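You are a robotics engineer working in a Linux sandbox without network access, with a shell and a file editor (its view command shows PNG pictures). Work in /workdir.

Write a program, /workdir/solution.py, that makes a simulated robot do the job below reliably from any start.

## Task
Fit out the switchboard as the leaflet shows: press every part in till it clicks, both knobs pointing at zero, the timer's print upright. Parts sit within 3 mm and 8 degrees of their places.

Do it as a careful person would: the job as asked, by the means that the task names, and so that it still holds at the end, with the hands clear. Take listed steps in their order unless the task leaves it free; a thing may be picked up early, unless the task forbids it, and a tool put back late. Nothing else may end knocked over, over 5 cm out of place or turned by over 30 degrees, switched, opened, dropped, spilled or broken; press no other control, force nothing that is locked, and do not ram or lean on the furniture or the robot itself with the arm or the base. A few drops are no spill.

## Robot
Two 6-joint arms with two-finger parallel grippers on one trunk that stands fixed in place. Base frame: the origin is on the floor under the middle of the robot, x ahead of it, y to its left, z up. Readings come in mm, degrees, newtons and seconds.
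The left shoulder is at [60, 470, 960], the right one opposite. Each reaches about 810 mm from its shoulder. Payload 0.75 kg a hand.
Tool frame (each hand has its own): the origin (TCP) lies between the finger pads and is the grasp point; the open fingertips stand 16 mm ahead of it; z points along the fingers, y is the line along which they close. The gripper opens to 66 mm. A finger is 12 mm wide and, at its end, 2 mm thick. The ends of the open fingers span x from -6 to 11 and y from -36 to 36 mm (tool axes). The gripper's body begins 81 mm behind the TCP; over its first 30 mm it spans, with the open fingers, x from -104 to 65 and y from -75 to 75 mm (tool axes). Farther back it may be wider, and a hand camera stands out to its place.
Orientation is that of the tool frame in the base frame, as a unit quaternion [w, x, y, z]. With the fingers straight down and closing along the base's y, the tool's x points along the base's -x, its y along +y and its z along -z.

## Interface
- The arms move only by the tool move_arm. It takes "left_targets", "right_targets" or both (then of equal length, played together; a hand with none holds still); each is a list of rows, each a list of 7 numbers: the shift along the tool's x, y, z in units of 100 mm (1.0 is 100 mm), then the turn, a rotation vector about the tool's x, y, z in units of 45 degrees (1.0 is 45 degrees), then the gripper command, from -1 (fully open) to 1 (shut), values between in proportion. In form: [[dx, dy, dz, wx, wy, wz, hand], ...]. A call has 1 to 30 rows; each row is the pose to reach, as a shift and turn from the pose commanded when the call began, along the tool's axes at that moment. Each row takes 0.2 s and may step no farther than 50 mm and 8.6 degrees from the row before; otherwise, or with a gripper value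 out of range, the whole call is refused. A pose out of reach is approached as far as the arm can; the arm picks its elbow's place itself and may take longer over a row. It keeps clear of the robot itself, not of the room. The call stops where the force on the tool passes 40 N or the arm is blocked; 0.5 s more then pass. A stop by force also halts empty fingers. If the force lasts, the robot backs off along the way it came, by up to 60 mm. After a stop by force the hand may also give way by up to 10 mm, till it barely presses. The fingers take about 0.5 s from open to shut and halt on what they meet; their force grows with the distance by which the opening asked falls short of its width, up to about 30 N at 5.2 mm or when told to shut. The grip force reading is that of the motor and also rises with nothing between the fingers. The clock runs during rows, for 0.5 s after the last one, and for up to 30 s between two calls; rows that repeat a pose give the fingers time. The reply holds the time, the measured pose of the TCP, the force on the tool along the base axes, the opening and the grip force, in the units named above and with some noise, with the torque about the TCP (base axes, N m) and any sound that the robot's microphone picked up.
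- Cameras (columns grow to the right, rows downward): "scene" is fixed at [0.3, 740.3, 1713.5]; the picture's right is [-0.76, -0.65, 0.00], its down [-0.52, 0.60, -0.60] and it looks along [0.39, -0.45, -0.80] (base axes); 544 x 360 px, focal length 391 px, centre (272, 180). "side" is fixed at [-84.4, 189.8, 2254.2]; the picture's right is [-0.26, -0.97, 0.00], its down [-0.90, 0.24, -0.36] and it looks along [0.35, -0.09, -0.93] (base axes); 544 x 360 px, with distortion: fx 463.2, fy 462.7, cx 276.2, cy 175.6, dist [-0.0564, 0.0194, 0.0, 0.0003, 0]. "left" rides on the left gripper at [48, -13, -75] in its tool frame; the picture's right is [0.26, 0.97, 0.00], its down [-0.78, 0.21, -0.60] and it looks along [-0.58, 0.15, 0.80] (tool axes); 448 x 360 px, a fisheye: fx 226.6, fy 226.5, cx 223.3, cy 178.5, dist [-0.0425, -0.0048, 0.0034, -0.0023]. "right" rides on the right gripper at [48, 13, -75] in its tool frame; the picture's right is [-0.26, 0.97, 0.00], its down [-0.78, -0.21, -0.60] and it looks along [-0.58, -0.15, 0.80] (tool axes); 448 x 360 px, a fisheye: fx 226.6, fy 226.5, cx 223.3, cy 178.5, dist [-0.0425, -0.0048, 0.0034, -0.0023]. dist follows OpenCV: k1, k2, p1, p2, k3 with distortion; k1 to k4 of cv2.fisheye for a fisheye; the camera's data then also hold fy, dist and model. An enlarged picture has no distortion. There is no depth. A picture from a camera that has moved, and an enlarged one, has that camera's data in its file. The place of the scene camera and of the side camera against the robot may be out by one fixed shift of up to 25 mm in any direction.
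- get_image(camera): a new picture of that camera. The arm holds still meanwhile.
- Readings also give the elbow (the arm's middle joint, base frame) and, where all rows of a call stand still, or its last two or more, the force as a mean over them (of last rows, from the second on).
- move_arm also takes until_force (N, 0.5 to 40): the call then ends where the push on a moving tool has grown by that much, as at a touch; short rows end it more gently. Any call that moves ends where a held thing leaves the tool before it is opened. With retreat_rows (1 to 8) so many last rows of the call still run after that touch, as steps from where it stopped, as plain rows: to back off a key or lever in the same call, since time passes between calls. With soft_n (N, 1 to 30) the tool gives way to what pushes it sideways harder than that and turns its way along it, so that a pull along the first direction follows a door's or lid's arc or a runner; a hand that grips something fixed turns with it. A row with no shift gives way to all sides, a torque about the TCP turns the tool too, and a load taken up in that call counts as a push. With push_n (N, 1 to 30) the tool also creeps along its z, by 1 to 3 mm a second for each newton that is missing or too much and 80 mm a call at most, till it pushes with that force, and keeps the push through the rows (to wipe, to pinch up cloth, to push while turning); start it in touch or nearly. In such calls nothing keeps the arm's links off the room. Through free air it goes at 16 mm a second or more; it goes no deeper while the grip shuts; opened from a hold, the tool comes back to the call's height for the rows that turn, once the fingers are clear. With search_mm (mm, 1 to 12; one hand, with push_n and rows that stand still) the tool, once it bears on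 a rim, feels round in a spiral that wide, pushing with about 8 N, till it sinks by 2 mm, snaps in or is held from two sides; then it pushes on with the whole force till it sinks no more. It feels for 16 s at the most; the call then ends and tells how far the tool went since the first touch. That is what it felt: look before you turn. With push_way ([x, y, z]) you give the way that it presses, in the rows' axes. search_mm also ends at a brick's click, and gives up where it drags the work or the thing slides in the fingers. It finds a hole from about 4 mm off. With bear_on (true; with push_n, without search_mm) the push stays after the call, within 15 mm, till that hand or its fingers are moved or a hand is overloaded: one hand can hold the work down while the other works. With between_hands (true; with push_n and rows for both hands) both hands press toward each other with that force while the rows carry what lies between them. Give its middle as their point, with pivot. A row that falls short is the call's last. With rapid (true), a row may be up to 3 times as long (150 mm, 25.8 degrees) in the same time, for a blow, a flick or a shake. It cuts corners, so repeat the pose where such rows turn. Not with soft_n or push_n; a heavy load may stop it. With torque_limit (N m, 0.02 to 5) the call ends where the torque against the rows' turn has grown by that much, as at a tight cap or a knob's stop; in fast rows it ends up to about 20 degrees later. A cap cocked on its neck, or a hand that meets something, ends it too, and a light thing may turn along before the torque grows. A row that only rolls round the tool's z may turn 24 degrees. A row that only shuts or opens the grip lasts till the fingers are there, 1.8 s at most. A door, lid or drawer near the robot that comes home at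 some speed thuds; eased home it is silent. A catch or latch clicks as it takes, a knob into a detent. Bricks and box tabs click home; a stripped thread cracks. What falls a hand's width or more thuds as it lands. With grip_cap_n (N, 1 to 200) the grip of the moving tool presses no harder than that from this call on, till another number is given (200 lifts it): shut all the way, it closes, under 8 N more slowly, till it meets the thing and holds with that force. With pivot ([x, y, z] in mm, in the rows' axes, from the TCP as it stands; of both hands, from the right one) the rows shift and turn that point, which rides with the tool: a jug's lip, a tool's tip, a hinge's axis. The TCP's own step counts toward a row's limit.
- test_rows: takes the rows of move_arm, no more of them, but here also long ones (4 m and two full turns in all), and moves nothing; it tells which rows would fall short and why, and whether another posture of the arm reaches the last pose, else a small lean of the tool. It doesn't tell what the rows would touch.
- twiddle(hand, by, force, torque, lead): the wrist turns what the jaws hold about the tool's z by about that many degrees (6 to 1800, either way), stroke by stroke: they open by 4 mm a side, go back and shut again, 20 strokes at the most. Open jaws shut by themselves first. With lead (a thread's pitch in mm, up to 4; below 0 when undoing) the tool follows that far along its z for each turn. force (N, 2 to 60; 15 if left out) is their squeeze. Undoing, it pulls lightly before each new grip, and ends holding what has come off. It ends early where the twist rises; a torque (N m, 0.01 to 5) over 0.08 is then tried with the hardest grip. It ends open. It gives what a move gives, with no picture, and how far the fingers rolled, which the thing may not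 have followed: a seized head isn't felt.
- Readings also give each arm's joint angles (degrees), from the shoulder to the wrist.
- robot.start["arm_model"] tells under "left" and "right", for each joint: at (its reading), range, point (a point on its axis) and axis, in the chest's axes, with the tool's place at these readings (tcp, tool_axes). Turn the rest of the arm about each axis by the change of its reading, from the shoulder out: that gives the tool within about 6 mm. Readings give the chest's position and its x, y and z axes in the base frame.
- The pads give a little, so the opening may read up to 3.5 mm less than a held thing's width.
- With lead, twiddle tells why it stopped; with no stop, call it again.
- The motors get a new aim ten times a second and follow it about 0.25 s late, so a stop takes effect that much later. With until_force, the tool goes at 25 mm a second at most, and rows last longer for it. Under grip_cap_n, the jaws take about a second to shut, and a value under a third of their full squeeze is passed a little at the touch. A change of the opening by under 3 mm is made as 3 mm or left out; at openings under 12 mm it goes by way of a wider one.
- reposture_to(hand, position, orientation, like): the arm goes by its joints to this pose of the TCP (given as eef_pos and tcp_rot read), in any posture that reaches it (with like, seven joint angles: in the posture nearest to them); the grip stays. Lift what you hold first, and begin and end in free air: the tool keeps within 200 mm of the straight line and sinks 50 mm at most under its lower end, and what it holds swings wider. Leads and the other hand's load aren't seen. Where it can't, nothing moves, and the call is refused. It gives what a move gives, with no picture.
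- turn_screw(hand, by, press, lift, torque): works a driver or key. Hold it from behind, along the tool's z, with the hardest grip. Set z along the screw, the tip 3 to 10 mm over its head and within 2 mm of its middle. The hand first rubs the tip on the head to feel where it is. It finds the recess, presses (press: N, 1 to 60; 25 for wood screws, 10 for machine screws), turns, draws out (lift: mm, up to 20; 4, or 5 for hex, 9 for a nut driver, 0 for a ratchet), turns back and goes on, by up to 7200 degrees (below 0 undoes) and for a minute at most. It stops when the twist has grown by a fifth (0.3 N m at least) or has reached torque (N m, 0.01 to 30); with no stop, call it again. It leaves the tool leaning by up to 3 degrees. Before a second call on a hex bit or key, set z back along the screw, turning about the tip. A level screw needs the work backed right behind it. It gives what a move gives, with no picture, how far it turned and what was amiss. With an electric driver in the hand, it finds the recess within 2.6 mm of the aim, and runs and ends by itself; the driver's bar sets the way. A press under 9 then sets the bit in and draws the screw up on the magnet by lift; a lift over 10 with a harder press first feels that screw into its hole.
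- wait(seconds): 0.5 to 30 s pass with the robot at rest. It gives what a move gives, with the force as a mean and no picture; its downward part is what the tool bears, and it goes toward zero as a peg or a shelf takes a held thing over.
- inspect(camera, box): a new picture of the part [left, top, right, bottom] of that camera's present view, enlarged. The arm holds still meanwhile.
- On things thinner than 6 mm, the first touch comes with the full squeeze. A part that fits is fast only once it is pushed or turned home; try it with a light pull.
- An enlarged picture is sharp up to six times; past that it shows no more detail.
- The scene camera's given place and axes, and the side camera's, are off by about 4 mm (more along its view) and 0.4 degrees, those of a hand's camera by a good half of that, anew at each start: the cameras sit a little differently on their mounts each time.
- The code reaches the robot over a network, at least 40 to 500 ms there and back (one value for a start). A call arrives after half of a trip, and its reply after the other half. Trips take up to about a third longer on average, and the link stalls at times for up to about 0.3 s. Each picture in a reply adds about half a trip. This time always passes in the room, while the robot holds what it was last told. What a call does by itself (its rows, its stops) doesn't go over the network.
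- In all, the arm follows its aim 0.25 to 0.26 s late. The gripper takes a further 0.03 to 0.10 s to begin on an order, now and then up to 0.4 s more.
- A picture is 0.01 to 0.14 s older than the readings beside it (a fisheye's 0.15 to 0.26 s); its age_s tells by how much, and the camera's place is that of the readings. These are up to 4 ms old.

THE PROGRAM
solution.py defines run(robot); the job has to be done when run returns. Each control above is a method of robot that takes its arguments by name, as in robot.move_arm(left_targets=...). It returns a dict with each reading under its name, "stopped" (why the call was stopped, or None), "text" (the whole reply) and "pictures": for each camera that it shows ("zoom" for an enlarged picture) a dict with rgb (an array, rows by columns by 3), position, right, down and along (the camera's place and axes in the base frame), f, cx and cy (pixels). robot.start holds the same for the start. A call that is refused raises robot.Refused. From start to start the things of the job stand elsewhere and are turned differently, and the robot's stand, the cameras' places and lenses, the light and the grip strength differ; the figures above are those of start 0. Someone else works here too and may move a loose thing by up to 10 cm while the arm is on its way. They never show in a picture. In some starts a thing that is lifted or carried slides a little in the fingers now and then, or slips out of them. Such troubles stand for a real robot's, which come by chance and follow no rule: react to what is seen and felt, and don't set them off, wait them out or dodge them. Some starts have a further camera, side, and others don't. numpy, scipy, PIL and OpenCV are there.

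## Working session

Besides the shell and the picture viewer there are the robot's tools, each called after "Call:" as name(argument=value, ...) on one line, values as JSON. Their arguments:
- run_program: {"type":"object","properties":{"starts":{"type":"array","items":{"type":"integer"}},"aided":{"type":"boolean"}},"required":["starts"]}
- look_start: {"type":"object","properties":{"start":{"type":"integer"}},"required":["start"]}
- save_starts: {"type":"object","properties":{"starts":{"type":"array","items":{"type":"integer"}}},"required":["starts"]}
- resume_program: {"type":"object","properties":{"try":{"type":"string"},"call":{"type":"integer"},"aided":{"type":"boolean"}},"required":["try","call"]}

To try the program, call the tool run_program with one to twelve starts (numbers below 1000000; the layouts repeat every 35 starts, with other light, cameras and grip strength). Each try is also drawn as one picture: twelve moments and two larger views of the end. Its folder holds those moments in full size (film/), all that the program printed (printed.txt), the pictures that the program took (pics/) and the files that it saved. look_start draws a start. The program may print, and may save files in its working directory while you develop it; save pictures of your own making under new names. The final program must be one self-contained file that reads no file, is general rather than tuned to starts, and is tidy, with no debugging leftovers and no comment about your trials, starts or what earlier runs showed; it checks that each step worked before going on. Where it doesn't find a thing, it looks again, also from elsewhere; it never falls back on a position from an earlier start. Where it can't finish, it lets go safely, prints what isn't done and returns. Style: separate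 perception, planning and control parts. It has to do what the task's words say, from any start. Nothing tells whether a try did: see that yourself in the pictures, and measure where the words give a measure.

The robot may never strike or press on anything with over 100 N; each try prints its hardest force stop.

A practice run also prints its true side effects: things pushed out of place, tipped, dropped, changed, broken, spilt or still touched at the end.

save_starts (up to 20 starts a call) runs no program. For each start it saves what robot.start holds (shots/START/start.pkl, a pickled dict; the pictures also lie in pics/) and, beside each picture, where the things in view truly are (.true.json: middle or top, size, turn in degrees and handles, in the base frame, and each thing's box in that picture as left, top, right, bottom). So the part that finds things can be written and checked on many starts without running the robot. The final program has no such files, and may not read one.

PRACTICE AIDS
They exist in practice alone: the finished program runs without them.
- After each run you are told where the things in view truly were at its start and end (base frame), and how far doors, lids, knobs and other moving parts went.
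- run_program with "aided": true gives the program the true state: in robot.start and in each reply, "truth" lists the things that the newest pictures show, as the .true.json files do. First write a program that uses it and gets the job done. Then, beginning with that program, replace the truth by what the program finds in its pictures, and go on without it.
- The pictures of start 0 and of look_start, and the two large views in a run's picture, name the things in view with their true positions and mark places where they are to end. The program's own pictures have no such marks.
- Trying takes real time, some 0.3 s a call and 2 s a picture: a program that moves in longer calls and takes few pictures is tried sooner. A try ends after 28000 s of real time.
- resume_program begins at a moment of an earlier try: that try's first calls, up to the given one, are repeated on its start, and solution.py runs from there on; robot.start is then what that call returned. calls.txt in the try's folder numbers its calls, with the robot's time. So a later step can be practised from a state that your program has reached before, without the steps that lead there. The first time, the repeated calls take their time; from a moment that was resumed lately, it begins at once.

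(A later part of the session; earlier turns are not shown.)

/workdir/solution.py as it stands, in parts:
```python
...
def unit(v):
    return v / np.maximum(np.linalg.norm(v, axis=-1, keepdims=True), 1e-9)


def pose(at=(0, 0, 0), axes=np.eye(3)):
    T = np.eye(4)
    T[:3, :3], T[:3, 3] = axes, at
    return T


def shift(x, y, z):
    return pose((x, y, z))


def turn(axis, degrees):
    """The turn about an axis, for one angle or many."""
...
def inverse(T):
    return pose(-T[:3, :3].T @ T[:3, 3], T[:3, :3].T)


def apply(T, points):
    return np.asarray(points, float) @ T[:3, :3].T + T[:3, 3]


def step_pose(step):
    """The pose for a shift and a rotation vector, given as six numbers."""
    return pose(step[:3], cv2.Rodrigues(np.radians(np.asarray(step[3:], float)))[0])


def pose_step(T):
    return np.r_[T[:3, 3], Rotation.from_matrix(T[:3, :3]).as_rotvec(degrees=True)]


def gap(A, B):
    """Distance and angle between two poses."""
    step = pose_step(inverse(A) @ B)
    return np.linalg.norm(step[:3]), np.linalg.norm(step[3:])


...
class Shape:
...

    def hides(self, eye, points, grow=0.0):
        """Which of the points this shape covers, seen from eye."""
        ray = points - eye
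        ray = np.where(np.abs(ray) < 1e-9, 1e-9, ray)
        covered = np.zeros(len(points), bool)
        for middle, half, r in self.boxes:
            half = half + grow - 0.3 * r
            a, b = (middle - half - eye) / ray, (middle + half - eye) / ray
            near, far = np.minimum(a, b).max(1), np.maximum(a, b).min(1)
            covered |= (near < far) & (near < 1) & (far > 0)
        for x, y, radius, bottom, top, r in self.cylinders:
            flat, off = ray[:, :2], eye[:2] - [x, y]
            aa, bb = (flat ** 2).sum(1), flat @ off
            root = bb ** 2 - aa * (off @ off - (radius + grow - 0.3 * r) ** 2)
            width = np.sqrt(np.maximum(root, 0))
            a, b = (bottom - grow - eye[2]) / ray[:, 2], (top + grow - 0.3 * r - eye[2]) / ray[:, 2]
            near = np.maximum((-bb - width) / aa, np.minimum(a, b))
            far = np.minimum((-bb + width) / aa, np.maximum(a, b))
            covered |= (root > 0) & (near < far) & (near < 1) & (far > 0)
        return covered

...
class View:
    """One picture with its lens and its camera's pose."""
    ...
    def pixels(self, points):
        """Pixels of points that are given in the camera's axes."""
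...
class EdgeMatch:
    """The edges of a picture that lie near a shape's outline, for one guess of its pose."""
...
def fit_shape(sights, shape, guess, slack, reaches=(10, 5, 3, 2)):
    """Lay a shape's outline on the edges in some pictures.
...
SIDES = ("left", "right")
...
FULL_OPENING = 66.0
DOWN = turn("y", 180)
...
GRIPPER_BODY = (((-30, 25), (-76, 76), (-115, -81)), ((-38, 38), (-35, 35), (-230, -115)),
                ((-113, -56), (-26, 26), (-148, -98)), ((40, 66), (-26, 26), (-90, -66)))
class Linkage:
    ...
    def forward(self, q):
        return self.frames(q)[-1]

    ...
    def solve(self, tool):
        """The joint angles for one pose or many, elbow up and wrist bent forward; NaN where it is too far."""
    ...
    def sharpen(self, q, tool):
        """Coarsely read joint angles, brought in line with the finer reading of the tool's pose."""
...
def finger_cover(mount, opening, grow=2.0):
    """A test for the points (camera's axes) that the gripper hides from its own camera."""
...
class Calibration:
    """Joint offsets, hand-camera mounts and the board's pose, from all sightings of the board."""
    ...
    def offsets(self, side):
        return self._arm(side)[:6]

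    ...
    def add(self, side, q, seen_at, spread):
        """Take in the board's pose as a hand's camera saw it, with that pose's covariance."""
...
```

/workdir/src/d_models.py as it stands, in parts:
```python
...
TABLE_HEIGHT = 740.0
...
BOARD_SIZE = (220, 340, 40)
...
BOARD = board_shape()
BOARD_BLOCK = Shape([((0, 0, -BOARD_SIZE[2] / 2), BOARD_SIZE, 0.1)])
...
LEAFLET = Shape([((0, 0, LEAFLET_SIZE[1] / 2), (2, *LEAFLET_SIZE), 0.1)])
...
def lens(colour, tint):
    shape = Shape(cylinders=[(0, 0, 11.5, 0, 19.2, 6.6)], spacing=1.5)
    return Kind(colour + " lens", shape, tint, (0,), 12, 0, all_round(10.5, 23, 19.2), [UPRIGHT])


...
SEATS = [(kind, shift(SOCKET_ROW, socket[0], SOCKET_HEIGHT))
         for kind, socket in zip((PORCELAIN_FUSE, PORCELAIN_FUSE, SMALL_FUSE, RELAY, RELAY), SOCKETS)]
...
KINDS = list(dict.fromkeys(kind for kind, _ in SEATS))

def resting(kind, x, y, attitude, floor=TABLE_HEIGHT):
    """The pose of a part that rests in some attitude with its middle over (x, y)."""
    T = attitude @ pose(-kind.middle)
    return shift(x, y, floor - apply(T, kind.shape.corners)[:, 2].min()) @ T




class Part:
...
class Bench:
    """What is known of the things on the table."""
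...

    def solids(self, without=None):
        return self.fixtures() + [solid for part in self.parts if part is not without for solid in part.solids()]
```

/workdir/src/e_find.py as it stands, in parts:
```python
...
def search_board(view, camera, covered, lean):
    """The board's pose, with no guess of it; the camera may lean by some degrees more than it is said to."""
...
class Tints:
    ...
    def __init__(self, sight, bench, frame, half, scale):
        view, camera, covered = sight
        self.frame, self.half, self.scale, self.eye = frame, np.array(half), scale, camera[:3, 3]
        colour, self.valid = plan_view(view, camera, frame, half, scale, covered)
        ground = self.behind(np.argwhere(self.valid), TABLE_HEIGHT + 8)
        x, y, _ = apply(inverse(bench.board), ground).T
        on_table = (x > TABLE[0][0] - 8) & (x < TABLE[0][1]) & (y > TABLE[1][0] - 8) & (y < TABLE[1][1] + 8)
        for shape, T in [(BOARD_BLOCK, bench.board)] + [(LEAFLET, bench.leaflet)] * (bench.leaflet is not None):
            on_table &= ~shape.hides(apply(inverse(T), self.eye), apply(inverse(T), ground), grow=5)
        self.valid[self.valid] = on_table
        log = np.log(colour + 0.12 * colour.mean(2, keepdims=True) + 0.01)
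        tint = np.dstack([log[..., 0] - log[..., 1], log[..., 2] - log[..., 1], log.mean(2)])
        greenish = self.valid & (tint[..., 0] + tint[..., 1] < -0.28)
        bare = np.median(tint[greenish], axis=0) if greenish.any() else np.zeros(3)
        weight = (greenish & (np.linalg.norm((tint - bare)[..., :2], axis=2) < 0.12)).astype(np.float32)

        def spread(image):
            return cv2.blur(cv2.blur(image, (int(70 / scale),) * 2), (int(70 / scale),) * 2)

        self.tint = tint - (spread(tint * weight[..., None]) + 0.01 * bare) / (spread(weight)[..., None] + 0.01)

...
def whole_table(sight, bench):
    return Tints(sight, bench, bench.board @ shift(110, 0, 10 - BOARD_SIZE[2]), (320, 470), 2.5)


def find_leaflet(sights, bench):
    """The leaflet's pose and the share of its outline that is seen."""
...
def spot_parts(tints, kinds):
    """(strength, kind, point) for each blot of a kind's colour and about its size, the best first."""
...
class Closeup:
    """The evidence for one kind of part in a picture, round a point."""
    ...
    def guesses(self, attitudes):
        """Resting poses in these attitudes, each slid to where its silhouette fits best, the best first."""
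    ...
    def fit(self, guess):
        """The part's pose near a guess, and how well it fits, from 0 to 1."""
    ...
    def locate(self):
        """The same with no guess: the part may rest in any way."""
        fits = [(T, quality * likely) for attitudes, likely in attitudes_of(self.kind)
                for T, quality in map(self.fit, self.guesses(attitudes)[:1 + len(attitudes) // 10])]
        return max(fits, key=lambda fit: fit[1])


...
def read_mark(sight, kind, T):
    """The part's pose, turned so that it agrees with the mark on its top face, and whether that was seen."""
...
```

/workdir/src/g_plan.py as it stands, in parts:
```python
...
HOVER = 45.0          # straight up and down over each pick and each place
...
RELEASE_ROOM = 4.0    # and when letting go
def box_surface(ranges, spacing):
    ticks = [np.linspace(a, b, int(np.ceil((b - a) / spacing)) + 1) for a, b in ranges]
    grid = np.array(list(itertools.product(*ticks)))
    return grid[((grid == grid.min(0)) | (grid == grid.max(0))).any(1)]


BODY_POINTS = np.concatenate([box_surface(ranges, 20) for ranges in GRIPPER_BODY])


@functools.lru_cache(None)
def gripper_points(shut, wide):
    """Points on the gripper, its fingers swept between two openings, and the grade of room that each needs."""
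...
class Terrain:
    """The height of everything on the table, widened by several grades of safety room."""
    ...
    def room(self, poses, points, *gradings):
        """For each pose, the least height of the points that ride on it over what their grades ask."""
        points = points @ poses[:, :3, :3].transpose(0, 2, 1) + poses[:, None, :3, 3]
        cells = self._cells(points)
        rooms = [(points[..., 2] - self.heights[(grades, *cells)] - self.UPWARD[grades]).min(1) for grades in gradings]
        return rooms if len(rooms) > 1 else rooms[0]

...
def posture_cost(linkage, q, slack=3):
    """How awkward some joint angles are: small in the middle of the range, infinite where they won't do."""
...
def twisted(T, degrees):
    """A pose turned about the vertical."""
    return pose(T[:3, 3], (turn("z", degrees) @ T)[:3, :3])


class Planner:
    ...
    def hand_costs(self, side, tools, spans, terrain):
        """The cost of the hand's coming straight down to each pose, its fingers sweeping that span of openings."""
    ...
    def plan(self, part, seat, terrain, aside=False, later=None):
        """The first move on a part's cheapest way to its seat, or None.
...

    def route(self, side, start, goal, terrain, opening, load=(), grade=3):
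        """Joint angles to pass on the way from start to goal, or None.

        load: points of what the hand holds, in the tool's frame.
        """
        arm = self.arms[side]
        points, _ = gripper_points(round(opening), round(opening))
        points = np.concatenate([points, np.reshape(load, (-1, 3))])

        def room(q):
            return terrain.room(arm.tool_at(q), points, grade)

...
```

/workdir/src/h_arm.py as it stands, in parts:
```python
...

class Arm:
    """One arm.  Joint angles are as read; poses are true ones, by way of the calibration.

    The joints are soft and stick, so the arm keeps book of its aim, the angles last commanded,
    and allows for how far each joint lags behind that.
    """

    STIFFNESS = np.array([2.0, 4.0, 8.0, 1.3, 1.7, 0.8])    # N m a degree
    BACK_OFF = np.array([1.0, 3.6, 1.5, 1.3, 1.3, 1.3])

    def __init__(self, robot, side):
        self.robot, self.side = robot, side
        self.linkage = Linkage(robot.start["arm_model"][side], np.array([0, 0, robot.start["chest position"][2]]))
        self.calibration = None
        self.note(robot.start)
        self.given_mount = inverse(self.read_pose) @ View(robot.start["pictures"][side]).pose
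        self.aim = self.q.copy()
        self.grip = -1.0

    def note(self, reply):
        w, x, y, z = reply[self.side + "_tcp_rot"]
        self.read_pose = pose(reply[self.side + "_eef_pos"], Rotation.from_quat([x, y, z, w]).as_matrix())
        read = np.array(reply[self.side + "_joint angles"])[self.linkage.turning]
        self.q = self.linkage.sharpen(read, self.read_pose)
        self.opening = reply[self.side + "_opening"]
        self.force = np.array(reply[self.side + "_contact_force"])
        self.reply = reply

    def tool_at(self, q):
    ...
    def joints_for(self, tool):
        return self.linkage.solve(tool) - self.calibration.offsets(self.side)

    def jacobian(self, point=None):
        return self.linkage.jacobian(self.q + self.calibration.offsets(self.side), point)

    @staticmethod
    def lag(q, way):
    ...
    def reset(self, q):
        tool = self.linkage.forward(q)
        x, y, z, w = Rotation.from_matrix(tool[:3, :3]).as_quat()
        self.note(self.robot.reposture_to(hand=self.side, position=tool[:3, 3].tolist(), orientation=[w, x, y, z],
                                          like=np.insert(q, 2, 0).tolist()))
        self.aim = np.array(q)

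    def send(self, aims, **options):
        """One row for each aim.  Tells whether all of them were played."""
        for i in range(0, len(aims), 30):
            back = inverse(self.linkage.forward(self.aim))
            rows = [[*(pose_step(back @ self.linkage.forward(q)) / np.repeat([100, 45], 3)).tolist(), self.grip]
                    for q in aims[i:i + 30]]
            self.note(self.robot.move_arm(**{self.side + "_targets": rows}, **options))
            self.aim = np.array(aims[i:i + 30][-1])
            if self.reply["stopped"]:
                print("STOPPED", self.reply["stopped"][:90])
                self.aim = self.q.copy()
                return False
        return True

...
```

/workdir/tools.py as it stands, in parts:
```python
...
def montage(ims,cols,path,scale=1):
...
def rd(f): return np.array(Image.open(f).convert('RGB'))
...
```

```bash
cd /workdir && cp -r src src_bak1 && python3 - <<'EOF'
import re
p='src/h_arm.py'; s=open(p).read()
s=s.replace('''class Arm:
''','''class Trouble(Exception):
    """A step didn't work."""


class Arm:
''',1)
s=s.replace('''        self.given_mount = inverse(self.read_pose) @ View(robot.start["pictures"][side]).pose
        self.aim = self.q.copy()
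        self.grip = -1.0
''','''        self.lens = View(robot.start["pictures"][side])
        self.given_mount = inverse(self.read_pose) @ self.lens.pose
        self.outward = np.sign(self.linkage.shoulder[1])
        self.rest = self.linkage.solve(shift(300, 600 * self.outward, 1020) @ turn("z", 30 * self.outward) @ DOWN)
        self.aim, self.grip = self.q.copy(), -1.0
        self.load = self.hold = None        # the part in the hand, and its pose in the tool's frame
        self.clicked = False
''')
s=s.replace('''        self.force = np.array(reply[self.side + "_contact_force"])
        self.reply = reply
''','''        self.force = np.array(reply[self.side + "_contact_force"])  #DBG
''')
s=s[:s.index('    def send(self')]+'''    def send(self, aims):
        """Play one row for each aim."""
        for i in range(0, len(aims), 30):
            back = inverse(self.linkage.forward(self.aim))
            rows = [[*(pose_step(back @ self.linkage.forward(q)) / np.repeat([100, 45], 3)).tolist(), self.grip]
                    for q in aims[i:i + 30]]
            reply = self.robot.move_arm(**{self.side + "_targets": rows})
            self.note(reply)
            self.aim = self.q.copy() if reply["stopped"] else np.array(aims[i:i + 30][-1])
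            self.clicked |= any(sound in str(reply.get("heard")) for sound in ("snap", "click"))
            if reply.get("heard"): print("      heard", reply["heard"])  #DBG
            if reply["stopped"]:
                raise Trouble("stopped " + reply["stopped"])

    def play(self, aims, pace=45.0):
        """Go through some aims, with as many rows between them as it takes to keep each within the pace."""
        if not np.isfinite(aims).all():
            raise Trouble("out of reach")
        rows, last = [], self.aim
        for aim in aims:
            n = 1
            while True:
                part = np.linspace(last, aim, n + 1)
                poses = self.linkage.forward(part)
                steps = np.array([gap(a, b) for a, b in zip(poses, poses[1:])])
                excess = max(steps[:, 0].max() / pace, steps[:, 1].max() / min(8.2, pace / 3))
                if excess <= 1:
                    break
                n = max(n + 1, int(n * excess))
            rows += list(part[1:])
            last = aim
        self.send(rows)

    def lag_down(self, tool, way=1):
        """The lag as the tool comes straight down to a pose, or (way -1) goes straight up from it."""
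        q = self.joints_for(tool)
        return self.lag(q, way * np.where(q > self.joints_for(shift(0, 0, 5) @ tool), 1, -1))

    def lower(self, tool, heights):
        """Come straight down through some heights over a pose."""
        self.play([self.joints_for(shift(0, 0, z) @ tool) - self.lag_down(tool) for z in heights], 20)

    def lower_on(self, tool, heights):
        """The same from close by, keeping the corrections that have been made to the aim."""
        lag = self.q - self.aim
        lag[1] = min(lag[1], self.lag_down(tool)[1] + 0.2)
        self.play([self.joints_for(shift(0, 0, z) @ tool) - lag for z in heights], 20)

    def lift(self, height):
        tool = self.tool
        self.play([self.joints_for(shift(0, 0, share * height) @ tool) - self.lag_down(tool, -1)
                   for share in (0.1, 0.3, 0.6, 1, 1)], 20)

    def servo(self, tool, within, tries=4):
        """Correct the aim till the tool is within some millimetres of a pose that is close by."""
        q = self.joints_for(tool)
        for _ in range(tries):
            if gap(self.tool, tool)[0] < within:
                break
            miss = q - self.q
            way = np.sign(miss) * (abs(miss) > 0.08)
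            fresh = q - self.lag(q, 0.8 * way)
            aim = self.aim + 0.9 * miss * abs(way)
            self.play([np.where((fresh - aim) * way > 0, fresh, aim)] * 2)

    def bearing(self, tool, point, force):
        """The aim at which the tool stays in a pose while a point on it (tool's frame) presses down with a force."""
        q = self.joints_for(tool)
        torques = self.linkage.jacobian(q + self.calibration.offsets(self.side), apply(tool, point))[2] * -force
        lag = self.lag(q, 0)
        lag[1] = self.lag_down(tool)[1]
        return q - lag + np.degrees(torques) / 1000 / self.STIFFNESS

    def ease(self):
        """Stop pressing on whatever the tool touches."""
        self.play([self.q - self.lag(self.q, 0)] * 2)

    def set_opening(self, opening):
        """Set the opening for the next move."""
        self.grip = float(np.clip(1 - 2 * opening / FULL_OPENING, -1, 1))

    def move_fingers(self, opening):
        self.set_opening(opening)
        self.send([self.aim] * 2)

    def look(self, point=None, radius=None):
        """A sight from the hand's camera: all that it shows, or enlarged round a point."""
        mount = self.calibration.mount(self.side)
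        if point is None:
            picture = self.robot.get_image(camera=self.side)["pictures"][self.side]
        else:
            seen = apply(inverse(self.tool @ mount), [point])
            size = np.array(self.lens.rgb.shape[1::-1])
            half = np.clip(self.lens.focal[0] * radius / np.linalg.norm(seen), 38, 150)
            middle = np.clip(self.lens.pixels(seen)[0], half, size - half)
            box = [int(edge) for edge in (*(middle - half), *(middle + half))]
            picture = self.robot.inspect(camera=self.side, box=box)["pictures"]["zoom"]
        view = View(picture)
        self.q = self.linkage.sharpen(self.q, view.pose @ inverse(self.given_mount))
        return view, self.tool @ mount, finger_cover(mount, self.opening)
'''
s=s.replace('''    def jacobian(self, point=None):
        return self.linkage.jacobian(self.q + self.calibration.offsets(self.side), point)

''','')
s=s.replace('''    BACK_OFF = np.array([1.0, 3.6, 1.5, 1.3, 1.3, 1.3])
''','')
open(p,'w').write(s)

p='src/g_plan.py'; s=open(p).read()
s=s.replace('''BODY_POINTS = np.concatenate([box_surface(ranges, 20) for ranges in GRIPPER_BODY])
''','''BODY_POINTS = np.concatenate([box_surface(ranges, 20) for ranges in GRIPPER_BODY])
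# The ways in which the tool may point more or less down
LEANS = np.array([turn("z", toward) @ turn("y", tilt) @ turn("z", roll - toward) @ DOWN for tilt in range(0, 61, 10)
                  for toward in range(0, 360 if tilt else 1, 20) for roll in range(0, 360, 30)])
''')
s=s.replace('''    def route(self''','''    def free_poses(self, arm, tools, terrain, grade):
        """Joint angles and cost for each pose of the open hand; the cost is infinite where it has no room."""
        q = arm.joints_for(tools)
        cost = posture_cost(arm.linkage, q)
        live = np.flatnonzero(np.isfinite(cost))
        cost[live[terrain.room(tools[live], gripper_points(FULL_OPENING, FULL_OPENING)[0], grade) < 0]] = np.inf
        return q, cost

    def calibration_poses(self, arm, terrain, count):
        """Joint angles, as unlike each other as can be, at which the hand's camera sees the board."""
        board = self.bench.board
        tools = np.array([board @ shift(x, arm.outward * y, z) @ turn("x", -arm.outward * inward) @ turn("y", pitch)
                          @ turn("z", roll) @ DOWN for x, y, z, inward, pitch, roll in itertools.product(
                              (-90, -20), (30, 100, 170), (100, 160), (0, 22, 44), (-20, 8), range(-100, 101, 25))])
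        q, cost = self.free_poses(arm, tools, terrain, 4)
        way = unit((np.linalg.inv(tools @ arm.calibration.mount(arm.side)) @ board)[:, :3, 3])
        good = (cost < 1.5) & (way[:, 2] > 0.8) & (way[:, 1] < 0.2 * way[:, 2])
        if not good.any():
            return []
        q, chosen = q[good], [np.argmax(way[good, 2])]
        while len(chosen) < count:
            chosen.append(np.argmax(np.linalg.norm(q[:, None] - q[chosen], axis=2).min(1)))
        return [q[chosen[0]]] + sorted(q[chosen[1:]], key=lambda angles: angles[5])

    def viewpoints(self, point, terrain):
        """(arm, joint angles) for close looks at a point: the best one, and then from other sides."""
        tools = pose(point) @ np.concatenate([LEANS[::5] @ shift(0, 0, -distance) for distance in (100, 150, 220)])
        around = point + np.array([(20, 0, 0), (-20, 0, 0), (0, 20, 0), (0, -20, 0)])
        options = []
        for arm in self.arms.values():
            q, cost = self.free_poses(arm, tools, terrain, 3)
            for i in np.flatnonzero(np.isfinite(cost)):
                eye = (tools[i] @ arm.calibration.mount(arm.side))[:3, 3]
                ray = unit(eye - point)
                slant = np.degrees(np.arccos(ray[2]))
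                options.append((cost[i] + ((slant - 22) / 15) ** 2 + np.linalg.norm(eye - point) / 100
                                + 6 * self.bench.hides(eye, around).mean(), ray, arm, q[i]))
        used = []
        while options:
            _, ray, arm, q = min(options, key=lambda o: o[0] + sum(4 * np.exp(12 * (o[1] @ r - 1)) for r in used))
            options = [option for option in options if option[1] is not ray]
            used.append(ray)
            yield arm, q

    def presses(self, point, terrain):
        """The cheapest (arm, tool's pose) that has the shut fingertips on a point, or None."""
        tips = gripper_points(0, 0)[0]
        tips = tips[tips[:, 2] == tips[:, 2].max()]
        heights = LEANS[:, 2, :3] @ tips.T
        shares = np.exp(-2 * (heights - heights.min(1, keepdims=True)))
        contacts = shares @ tips / shares.sum(1, keepdims=True)
        tools = np.array([pose(point) @ lean @ pose(-contact) for lean, contact in zip(LEANS, contacts)])
        costs = np.array([self.hand_costs(side, shift(0, 0, 4) @ tools, np.zeros((len(tools), 2)), terrain)
                          for side in SIDES]) + 3 * (1 + LEANS[:, 2, 2])
        side, lean = np.unravel_index(np.argmin(costs), costs.shape)
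        return (self.arms[SIDES[side]], tools[lean]) if np.isfinite(costs.min()) else None

    def route(self''')
open(p,'w').write(s)

p='src/d_models.py'; s=open(p).read()
s=s.replace('''    def solids(self, without=None):''','''    def hides(self, eye, points, grow=0.0):
        """Which of the points lie behind the board or the leaflet, seen from eye."""
        screens = [(BOARD_BLOCK, self.board)] + [(LEAFLET, self.leaflet)] * (self.leaflet is not None)
        return np.any([shape.hides(apply(inverse(T), eye), apply(inverse(T), points), grow) for shape, T in screens], 0)

    def solids(self, without=None):''')
s=s.replace('''    T = attitude @ pose(-kind.middle)
    return shift(x, y, floor - apply(T, kind.shape.corners)[:, 2].min()) @ T



''','''    return grounded(kind, shift(x, y, 0) @ attitude @ pose(-kind.middle))


def grounded(kind, T):
    """A part's pose, raised or lowered till the part rests on the table."""
    return shift(0, 0, TABLE_HEIGHT - apply(T, kind.shape.corners)[:, 2].min()) @ T

''').replace("attitude, floor=TABLE_HEIGHT):","attitude):")
open(p,'w').write(s)
p='src/e_find.py'; s=open(p).read()
s=s.replace('''        for shape, T in [(BOARD_BLOCK, bench.board)] + [(LEAFLET, bench.leaflet)] * (bench.leaflet is not None):
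            on_table &= ~shape.hides(apply(inverse(T), self.eye), apply(inverse(T), ground), grow=5)
        self.valid[self.valid] = on_table
''','''        self.valid[self.valid] = on_table & ~bench.hides(self.eye, ground, grow=5)
''')
s+='''

def fit_held(sight, kind, guess, closing):
    """The pose of a part in the fingers, which close along that axis of the part, and its share of outline found."""
    slack = np.r_[3 - 1.5 * abs(closing), 1.2 + 4 * abs(closing)]
    starts = [pose(kind.middle) @ step_pose(np.r_[0, 0, 0, angle * closing]) @ pose(-kind.middle) for angle in (0, -8, 8)]
    starts += [shift(0, 0, z) for z in (-3, 3)]
    fits = [fit_shape([sight], kind.shape, guess @ start, slack, (20, 12, 8, 5, 3)) for start in starts]
    T, support, _ = max(fits, key=lambda fit: fit[1] - 0.004 * sum(gap(fit[0], guess)))
    if kind.mark is not None:
        marked, seen = read_mark(sight, kind, T)
        if seen:
            T, support, _ = fit_shape([sight], kind.shape, marked, np.maximum(slack, [0, 0, 0, 0, 0, 5]), (5, 3))
    return T, support


def covered_by(sight, shape, T):
    """The sight, less what a shape in that pose hides."""
    view, camera, covered = sight
    into = inverse(T) @ camera
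    return view, camera, lambda points: covered(points) | shape.hides(into[:3, 3], apply(into, points), 2)
'''
open(p,'w').write(s)
EOF
cat > src/i_skills.py <<'EOF'


# ======================================================================================
# Control: the skills that the job is made of.
# ======================================================================================

class Fitter:
    """Both arms at the bench: one works while the other rests."""

    # Where a hand looks over the table from: x, y outward, z, and its lean forward
    LOOKOUTS = ((400, 60, 1050, 25), (350, 60, 1030, -5), (370, 300, 1050, 0), (480, 300, 1050, 18))
    PUSHES = (5, 10, 15, 19, 23, 27, 30, 33)

    def __init__(self, robot):
        self.arms = {side: Arm(robot, side) for side in SIDES}
        self.calibration = Calibration({side: arm.linkage for side, arm in self.arms.items()},
                                       {side: arm.given_mount for side, arm in self.arms.items()},
                                       shift(480, 0, TABLE_HEIGHT + BOARD_SIZE[2]))
        for arm in self.arms.values():
            arm.calibration = self.calibration
        self.bench = Bench(self.calibration)
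        self.planner = Planner(self.arms, self.bench)
        self.busy = None

    def terrain(self, without=None):
        return Terrain(self.bench.solids(without))

    def rest(self):
        if self.busy:
            self.busy.set_opening(FULL_OPENING)
            self.travel(self.busy, self.busy.rest)
            self.busy = None

    def travel(self, arm, q):
        """Bring an arm to some joint angles, clear of everything on the table."""
        if arm is not self.busy:
            self.rest()
            self.busy = arm
        load = apply(arm.hold, arm.load.kind.shape.corners) if arm.load else ()
        opening = max(arm.opening, (1 - arm.grip) / 2 * FULL_OPENING)
        way = self.planner.route(arm.side, arm.q, q, self.terrain(arm.load), opening, load)
        if way is None:
            raise Trouble("no free way")
        arm.play([point - arm.lag(point, 0) for point in way + [q]])
        if abs(arm.q - q).max() > 3: print("      travel miss", arm.q - q)  #DBG

    def hover(self, arm, tool):
        self.travel(arm, arm.joints_for(shift(0, 0, HOVER) @ tool))

    # ---- Looking

    def calibrate(self, arm):
        """Find the board with an arm's camera, and the arm's errors from how it sees the board in many postures."""
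        for x, y in ((370, 110), (350, 250), (400, -30)):
            self.rest()
            self.busy = arm
            q = arm.joints_for(shift(x, arm.outward * y, 1040) @ turn("y", -5) @ DOWN)
            arm.play([q, q])
            sight = arm.look()
            T, support, spread = search_board(*sight, lean=4)
            print(arm.side, "board %.2f" % support, T[:3, 3])  #DBG
            if support > 0.33:
                break
        else:
            raise Trouble("the board isn't in sight")
        self.calibration.add(arm.side, arm.q, inverse(sight[1]) @ T, spread)
        supports = []
        for q in self.planner.calibration_poses(arm, self.terrain(), 7):
            self.travel(arm, q)
            sight = arm.look()
            T, support, spread = fit_shape([sight], BOARD, self.bench.board, (8, 8, 8, 2, 2, 2), (14, 9, 5, 3, 2))
            supports.append(support)
            if support > 0.45:
                self.calibration.add(arm.side, arm.q, inverse(sight[1]) @ T, spread)
        print("   ", np.array(supports), self.calibration.offsets(arm.side))  #DBG

    def overlook(self, arm, aside=0.0):
        """Sights of the table from an arm's lookouts."""
        sights = []
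        for x, y, z, lean in self.LOOKOUTS:
            tool = shift(x, arm.outward * (y + aside) + self.bench.board[1, 3] / 2, z) @ turn("y", -lean) @ DOWN
            q, cost = self.planner.free_poses(arm, tool[None], self.terrain(), 3)
            if np.isfinite(cost[0]):
                arm.set_opening(FULL_OPENING)
                self.travel(arm, q[0])
                sights.append(arm.look())
        return sights

    def study(self, kind, point):
        """The pose of a part of that kind near a point, from close looks, or None if there is none."""
        for arm, q in itertools.islice(self.planner.viewpoints(point, self.terrain()), 3):
            arm.set_opening(FULL_OPENING)
            self.travel(arm, q)
            sight = arm.look(point, kind.radius + 35)
            T, quality = Closeup(sight, self.bench, kind, point).locate()
            dbg_save("study %s %.2f" % (kind.name, quality), sight, (kind.shape, T))  #DBG
            print("  study", kind.name, arm.side, point, "%.2f" % quality, dbg_error(kind, T))  #DBG
            if quality > 0.55:
                return grounded(kind, T)
            if quality < 0.35:
                break
        return None

    def see_load(self, arm):
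        """Measure how the part lies in the fingers; gives the sight."""
        kind, guess = arm.load.kind, arm.tool @ arm.hold
        sight = arm.look(apply(guess, kind.middle - (0, 0, 6)), kind.radius + 18)
        T, support = fit_held(sight, kind, guess, arm.hold[1, :3])
        dbg_save("held %.2f" % support, sight, (kind.shape, T))  #DBG
        print("    held %.1f %.2f" % (arm.opening, support), pose_step(inverse(guess) @ T))  #DBG
        if support < 0.4:
            raise Trouble("the part isn't held as it should be")
        arm.hold = inverse(arm.tool) @ T
        return sight

    def see_board(self, sights, guess, kind, at):
        """The board's pose as it shows in some sights, in which a part hides some of it."""
        T, support, _ = fit_shape([covered_by(sight, kind.shape, at) for sight in sights], BOARD, guess,
                                  (3, 3, 3, 1, 1, 1), (8, 5, 3, 2))
        print("    board %.2f" % support, pose_step(inverse(guess) @ T))  #DBG
        return T if support > 0.35 else guess

    def seat_error(self, arm, part, seat):
        """How far a part is from its seat, as a hand over it sees it, and the board's pose in that sight."""
        kind, board = part.kind, self.bench.board
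        sights = [arm.look(), arm.look(apply(board @ seat, kind.middle), kind.radius + 20)]
        board = self.see_board(sights, board, kind, board @ seat)
        fits = [fit_shape(sights[1:], kind.shape, board @ seat @ shift(0, 0, z), (1.5, 1.5, 3, 1.5, 1.5, 4), (14, 8, 5, 3))
                for z in (0, 4, 8)]
        T, support, _ = max(fits, key=lambda fit: fit[1])
        if kind.mark is not None:
            T = fit_shape(sights[1:], kind.shape, read_mark(sights[1], kind, T)[0], (1, 1, 1, 1, 1, 5), (5, 3))[0]
        dbg_save("seat %.2f" % support, sights[1], (kind.shape, T), (BOARD, board))  #DBG
        error = pose_step(inverse(board @ seat) @ T)
        print("    seat %.2f" % support, error)  #DBG
        if support < 0.4 or np.linalg.norm(error[:2]) > 4:
            raise Trouble("the part isn't on its seat")
        return error, board

    # ---- Handling

    def pick(self, move):
        """Take a part.  Where it isn't quite as it was thought to be, only that is noted, and False given."""
        arm, part, kind, grasp = self.arms[move.side], move.part, move.part.kind, move.grasp
        arm.set_opening(grasp.wide)
        self.hover(arm, move.take)
        closeup = Closeup(arm.look(part.middle, kind.radius + 25), self.bench, kind, part.middle)
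        attitude = pose(axes=part.at[:3, :3])
        T, quality = max((closeup.fit(guess) for guess in [part.at] + closeup.guesses([attitude])), key=lambda f: f[1])
        dbg_save("pick %.2f" % quality, closeup.sight, (kind.shape, T))  #DBG
        print("    see %.2f" % quality, (T - part.at)[:3, 3], "%.1f" % gap(T, part.at)[1], dbg_error(kind, T))  #DBG
        if quality < 0.45:
            raise Trouble("the part isn't where it was")
        distance, angle = gap(part.at, grounded(kind, T))
        part.at = grounded(kind, T)
        if distance > 12 or angle > 7:
            return False
        take = twisted(T, move.twist) @ grasp.tool
        arm.lower(take, (32, 24, 20, 20))
        arm.servo(shift(0, 0, 20) @ take, 1.5)
        arm.lower_on(take, (14, 8, 4, 2, 1, 1))
        arm.servo(take, 1.5, 3)
        print("    at pick", (arm.tool - take)[:3, 3])  #DBG
        arm.move_fingers(0)
        if abs(arm.opening + 1 - grasp.width) > 3:
            print("    width", arm.opening, grasp.width)  #DBG
            arm.move_fingers(grasp.wide)
            raise Trouble("the fingers didn't shut on the part")
        hold = inverse(arm.tool) @ twisted(T, move.twist)
        hold[1, 3] = inverse(grasp.tool)[1, 3]
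        arm.load, arm.hold = part, hold
        arm.lift(HOVER)
        self.see_load(arm)
        return True

    def let_go(self, arm):
        part, at = arm.load, arm.tool @ arm.hold
        arm.ease()
        arm.move_fingers(arm.opening + 1 + 2 * RELEASE_ROOM)
        part.at, arm.load = at, None
        arm.lift(HOVER)

    def put_down(self, arm, place):
        """Set the part in the hand down on the table."""
        part = arm.load
        self.hover(arm, place @ inverse(arm.hold))
        self.see_load(arm)
        tool = place @ inverse(arm.hold)
        arm.lower(tool, (30, 18, 10, 10))
        arm.servo(shift(0, 0, 8) @ tool, 2)
        for depth in (4, 8, 12):
            arm.lower_on(tool, np.linspace((arm.tool - tool)[2, 3] - 2, -depth, 5).tolist() + [-depth])
            print("    put", (arm.tool - tool)[:3, 3], arm.force)  #DBG
            if (arm.tool - tool)[2, 3] > 3 - depth:
                break
        self.let_go(arm)
        part.at = grounded(part.kind, part.at)

    def feel_in(self, arm, mouth):
        """Lower the part in the hand to the mouth of its seat, and rub it round there till it sinks in."""
        tool, tip = mouth @ inverse(arm.hold), apply(arm.hold, (0, 0, arm.load.kind.bottom))

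        def miss():
            return apply(arm.tool, tip) - apply(tool, tip)

        arm.servo(shift(0, 0, 3) @ tool, 1.0)
        print("    over", miss())  #DBG
        arm.lower_on(tool, (0, -2, -4.5, -4.5))
        middle = np.zeros(2)
        for k in range(6):
            depth = miss()[2]
            print("    rub", miss(), arm.force)  #DBG
            if depth < -2.2:
                return True
            circle = [middle + (1.8 + 0.3 * k) * np.array([np.cos(a), np.sin(a)]) for a in np.arange(8) * np.pi / 3 + k]
            arm.play([arm.bearing(shift(*spot, depth) @ tool, tip, 3.5) for spot in circle + [middle]])
            middle -= 0.5 * miss()[:2]
        return miss()[2] < -2.2

    def push(self, arm, tool, point, forces):
        """Press down, on the vertical through a pose, harder and harder till something clicks."""
        arm.clicked = False
        for force in forces:
            depth = (apply(arm.tool, point) - apply(tool, point))[2]
            try:
                arm.play([arm.bearing(shift(0, 0, depth - 1.5) @ tool, point, force)] * 3)
            except Trouble as trouble:
                print("    push", trouble)  #DBG
                break
            print("    push %d" % force, apply(arm.tool, point) - apply(tool, point), arm.force)  #DBG
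            if arm.clicked:
                break
        return arm.clicked

    def insert(self, arm, seat):
        """Plug the part in the hand into a seat and let go of it.  Tells whether it clicked."""
        kind, board = arm.load.kind, self.bench.board
        self.hover(arm, board @ seat @ inverse(arm.hold))
        self.see_load(arm)
        for _ in range(4):
            arm.lower(board @ seat @ inverse(arm.hold), kind.plug + np.array([20, 12, 7, 7]))
            sights = [self.see_load(arm), arm.look()]
            board = self.see_board(sights, board, kind, arm.tool @ arm.hold)
            if self.feel_in(arm, shift(0, 0, kind.plug) @ board @ seat):
                tool = board @ seat @ inverse(arm.hold)
                clicked = self.push(arm, tool, arm.hold[:3, 3], self.PUSHES)
                if clicked or (arm.tool - tool)[2, 3] < kind.plug / 2:
                    self.let_go(arm)
                    return clicked
            arm.lift(25)
        raise Trouble("the part doesn't go in")

    def press_home(self, part, seat):
        """Press on top of a part that is plugged in but hasn't clicked.  Tells whether it did now."""
        kind = part.kind
        press = self.planner.presses(apply(self.bench.board @ seat, (0, 0, kind.top)), self.terrain(part))
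        if press is None:
            raise Trouble("no way to press on the part")
        arm, tool = press
        print("  press", arm.side, tool[:3, 2])  #DBG
        arm.set_opening(FULL_OPENING)
        self.hover(arm, tool)
        error, board = self.seat_error(arm, part, seat)
        tool = board @ inverse(self.bench.board) @ shift(0, 0, error[2]) @ tool
        arm.move_fingers(0)
        arm.lower(tool, (30, 16, 8, 8))
        arm.servo(shift(0, 0, 5) @ tool, 1.2)
        arm.lower_on(tool, (2, 0, -2, -2))
        clicked = self.push(arm, tool, (2.5, 0, 16), self.PUSHES + (38, 44, 50))
        arm.lift(HOVER)
        return clicked
EOF
cat > src/j_job.py <<'EOF'


# ======================================================================================
# The job.
# ======================================================================================

class Job:
    def __init__(self, robot):
        self.fitter = Fitter(robot)
        self.bench, self.planner = self.fitter.bench, self.fitter.planner
        self.done = []

    def missing(self):
        """The kinds of which not all parts have been found."""
        return [kind for kind in KINDS if sum(part.kind is kind for part in self.bench.parts)
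                < sum(wanted is kind for wanted, _ in SEATS)]

    def get_bearings(self):
        for arm in self.fitter.arms.values():
            arm.reset(arm.rest)
        for arm in self.fitter.arms.values():
            self.fitter.calibrate(arm)
        self.search()

    def search(self):
        """Look over the table for the leaflet and the parts that are missing; if need be, again from elsewhere."""
        fitter, bench = self.fitter, self.bench
        for aside in (0, 70, -60):
            arms = sorted(fitter.arms.values(), key=lambda arm: arm is not fitter.busy)
            sights = [sight for arm in arms for sight in fitter.overlook(arm, aside)]
            if bench.leaflet is None:
                leaflet, support = find_leaflet(sights, bench)
                print("leaflet %.2f" % support, leaflet[:3, 3], "board", bench.board[:3, 3])  #DBG
                bench.leaflet = leaflet if support > 0.4 else None
            spots = [spot for sight in sights for spot in spot_parts(whole_table(sight, bench), self.missing())]
            tried = []
            for strength, kind, point in sorted(spots, key=lambda spot: -spot[0]):
                taken = [part.middle for part in bench.parts] + [at for other, at in tried if other is kind]
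                if kind in self.missing() and all(np.linalg.norm((point - at)[:2]) > 25 for at in taken):
                    tried.append((kind, point))
                    T = fitter.study(kind, point)
                    if T is not None and all(np.linalg.norm(apply(T, kind.middle) - part.middle) > 18
                                             for part in bench.parts):
                        bench.parts.append(Part(kind, T))
            if not self.missing():
                return

    def next_move(self, kind, seat):
        loose = [part for part in self.bench.parts if part.kind is kind and part.seat is None]
        moves = [self.planner.plan(part, seat, self.fitter.terrain(part)) for part in loose]
        return min(filter(None, moves), key=lambda move: move.cost, default=None)

    def fill(self, kind, seat):
        """Bring a part to a seat and press it home."""
        fitter = self.fitter
        for _ in range(8):
            if kind in self.missing():
                self.search()
            move = self.next_move(kind, seat)
            if move is None:
                return False
            arm, part = fitter.arms[move.side], move.part
            print("==", kind.name, move.side, "stops", move.stops, "twist", move.twist, "cost %.1f" % move.cost, "width", move.grasp.width, "z", move.grasp.tool[:3, 2], "t=%d" % _CLOCK[0])  #DBG
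            try:
                if not fitter.pick(move):
                    continue
                if move.stops:
                    fitter.put_down(arm, move.put)
                    continue
                place = inverse(self.bench.board) @ move.put
                clicked = fitter.insert(arm, place)
                fitter.seat_error(arm, part, place)
                part.seat = seat
                if not clicked:
                    clicked = fitter.press_home(part, place)
                    fitter.seat_error(fitter.busy, part, place)
                return clicked
            except Trouble as trouble:
                print("  TROUBLE", trouble)  #DBG
                self.recover(part)
        return False

    def recover(self, part):
        fitter, arm = self.fitter, self.fitter.busy
        if arm.load:
            if arm.opening > 8:
                arm.lift(20)
                fitter.put_down(arm, part.at)
            arm.load = None
        else:
            arm.lift(30)
        if part.seat is None:
            self.bench.parts.remove(part)
            T = fitter.study(part.kind, part.middle)
            if T is not None:
                self.bench.parts.append(Part(part.kind, T))


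def run(robot):
    job = Job(robot)
    job.get_bearings()
    for kind, seat in SEATS:
        if not job.fill(kind, seat):
            print("Not done:", kind.name)
    job.fitter.rest()
EOF
cat > rec.py <<'EOF'


import pickle as _pk, time as _time, builtins as _bi, traceback as _tb
np.set_printoptions(precision=1, suppress=True, linewidth=200)
_CLOCK=[0]; _TRUTH=[[]]; _D=[]; _N=[0]; _CALLS=[0]
class _Rec:
    def __init__(s,r): s._r=r; s.start=r.start; s.Refused=r.Refused; s.log=[]; _TRUTH[0]=r.start.get('truth',[])
    def __getattr__(s,n):
        def f(**k):
            _CALLS[0]+=1
            try: r=getattr(s._r,n)(**k)
            except s.Refused as e:
                s.log.append((n,'refused',k,str(e),0)); print('REFUSED',n,e); raise
            _CLOCK[0]=r.get('time_s',_CLOCK[0])
            if r.get('pictures'): _TRUTH[0]=r.get('truth',[])
            s.log.append((n,'',k,{a:b for a,b in r.items() if a!='pictures'},0)); return r
        return f
def dbg_error(kind,T):
    ts=[t for t in _TRUTH[0] if kind.name in t['name'].replace('lamp ','')]
    if not ts: return ''
    m=apply(T,kind.middle); t=min(ts,key=lambda t:np.linalg.norm(m-t['centre']))
    return 'err %s tilt %d/%d'%(m-t['centre'],np.degrees(np.arccos(np.clip(T[2,2],-1,1))),t['tilt'])
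def dbg_save(name,sight,*things):
    view,cam,cov=sight
    im=np.ascontiguousarray((255*(view.rgb/255)**.7).astype(np.uint8))
    for sh,T in things:
        m=EdgeMatch(view,sh,inverse(cam)@T,3,cov)
        if m.count:
            near=(m.strength*np.exp(-.5*m.offset**2)).max(1)
            for uv,n in zip(m.uv,near): cv2.circle(im,tuple(np.round(uv*16).astype(int)),14,(0,255,0) if n>.4 else (255,0,0),-1,cv2.LINE_AA,4)
    _N[0]+=1; cv2.putText(im,'%d %s'%(_N[0],name),(4,16),0,.55,(255,255,0),1,cv2.LINE_AA)
    cv2.imwrite('d%03d.jpg'%_N[0],im[...,::-1])
    a=_JOB[0].fitter.busy; b=_JOB[0].bench
    _D.append(dict(n=_N[0],name=name,pic=view._pic,cam=cam,mount=a.calibration.mount(a.side),opening=a.opening,T=[T for _,T in things],B=b.board,L=b.leaflet,truth=_TRUTH[0],call=_CALLS[0],tool=a.tool,hold=a.hold))
    _bi.print('[%d c%d]'%(_N[0],_CALLS[0]),end='',file=_OUT)
_vi=View.__init__
def _vinit(s,p): _vi(s,p); s._pic=p
View.__init__=_vinit
_JOB=[None]; _ji=Job.__init__
def _jinit(s,r): _JOB[0]=s; _ji(s,r)
Job.__init__=_jinit
_run=run
_OUT=open('out.txt','w')
def print(*a,**k): _bi.print(*a,file=_OUT,flush=True)
def run(robot):
    R=_Rec(robot); t0=_time.time()
    try: _run(R)
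    except Exception: print(_tb.format_exc()); _bi.print('CRASH',_tb.format_exc()[-300:])
    finally:
        print('calls',_CALLS[0],'robot time',_CLOCK[0],'real %.0f'%(_time.time()-t0),'cpu %.0f'%_time.process_time())
        _pk.dump((R.start,R.log),open('log.pkl','wb')); _pk.dump(_D,open('D.pkl','wb'))
EOF
cat > mk.sh <<'EOF'
#!/bin/bash
cd /workdir; cat src/[a-z]_*.py "$@" rec.py > solution.py; python3 -m py_compile solution.py
EOF
./mk.sh && python3 -m pyflakes solution.py 2>&1 | head; for f in src/*.py; do tail -c1 $f | xxd | head -1; done
```

```text
python3.13: No module named pyflakesbash: xxd: command not found
bash: xxd: command not found
bash: xxd: command not found
bash: xxd: command not found
bash: xxd: command not found
bash: xxd: command not found
bash: xxd: command not found
bash: xxd: command not found
bash: xxd: command not found
bash: xxd: command not found
```

```bash
cd /workdir && cat > mk.sh <<'EOF'
#!/bin/bash
cd /workdir; awk 1 src/[a-z]_*.py "$@" rec.py > solution.py; python3 -m py_compile solution.py
EOF
./mk.sh; cat > sheet.py <<'EOF'
import sys
from tools import *
d=glob.glob('runs/'+sys.argv[1]+'*')[-1] if not os.path.isdir(sys.argv[1]) else sys.argv[1]
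ns=[int(x) for x in sys.argv[2:]]
fs=[f'{d}/d{n:03d}.jpg' for n in ns]
ims=[rd(f) for f in fs if os.path.exists(f)]
montage(ims,min(4,len(ims)),'v/a.png',1 if len(ims)<=8 else .7)
EOF
```

```text
(no output)
```

Call:
run_program(starts=[0], aided=true)

```text
start 0: the program ran to its end; ended at 684 s after 448 calls; force stops 0; side effects: none; picture: runs/019_start0/film.png
truly, at the start (base frame, mm): porcelain fuse middle [412.0, 271.0, 752.0], turned 6.0 degrees; porcelain fuse middle [373.0, 173.0, 752.0], turned -12.0 degrees; small fuse middle [510.0, 240.0, 750.0], turned -21.0 degrees; relay middle [353.0, -15.0, 751.0], turned -115.0 degrees; relay middle [662.0, -404.0, 751.0], turned -76.0 degrees; timer middle [374.0, -298.0, 762.0], turned 88.0 degrees; red lamp lens middle [602.0, 345.0, 750.0], turned -178.0 degrees; yellow lamp lens middle [546.0, 162.0, 750.0], turned -118.0 degrees; green lamp lens middle [712.0, 228.0, 750.0], turned -171.0 degrees; heat knob middle [518.0, -278.0, 750.0], turned 77.0 degrees; heat knob middle [577.0, -296.0, 750.0], turned 0.0 degrees; switchboard leaflet middle [738.0, -131.0, 873.0], turned -94.0 degrees
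truly, at the end (base frame, mm): porcelain fuse middle [560.0, 80.0, 802.0], turned 90.0 degrees; porcelain fuse middle [560.0, 20.0, 802.0], turned 90.0 degrees; small fuse middle [560.0, -40.0, 803.0], turned -90.0 degrees; relay middle [560.0, -95.0, 808.0], turned -90.0 degrees; relay middle [560.0, -145.0, 808.0], turned -90.0 degrees; timer middle [460.0, -180.0, 811.0], turned -91.0 degrees; red lamp lens middle [455.0, 80.0, 795.0], turned 153.0 degrees; yellow lamp lens middle [455.0, 32.0, 795.0], turned -132.0 degrees; green lamp lens middle [455.0, -16.0, 795.0], turned -156.0 degrees; heat knob middle [455.0, -123.0, 793.0], turned -86.0 degrees; heat knob middle [455.0, -67.0, 793.0], turned -90.0 degrees
```

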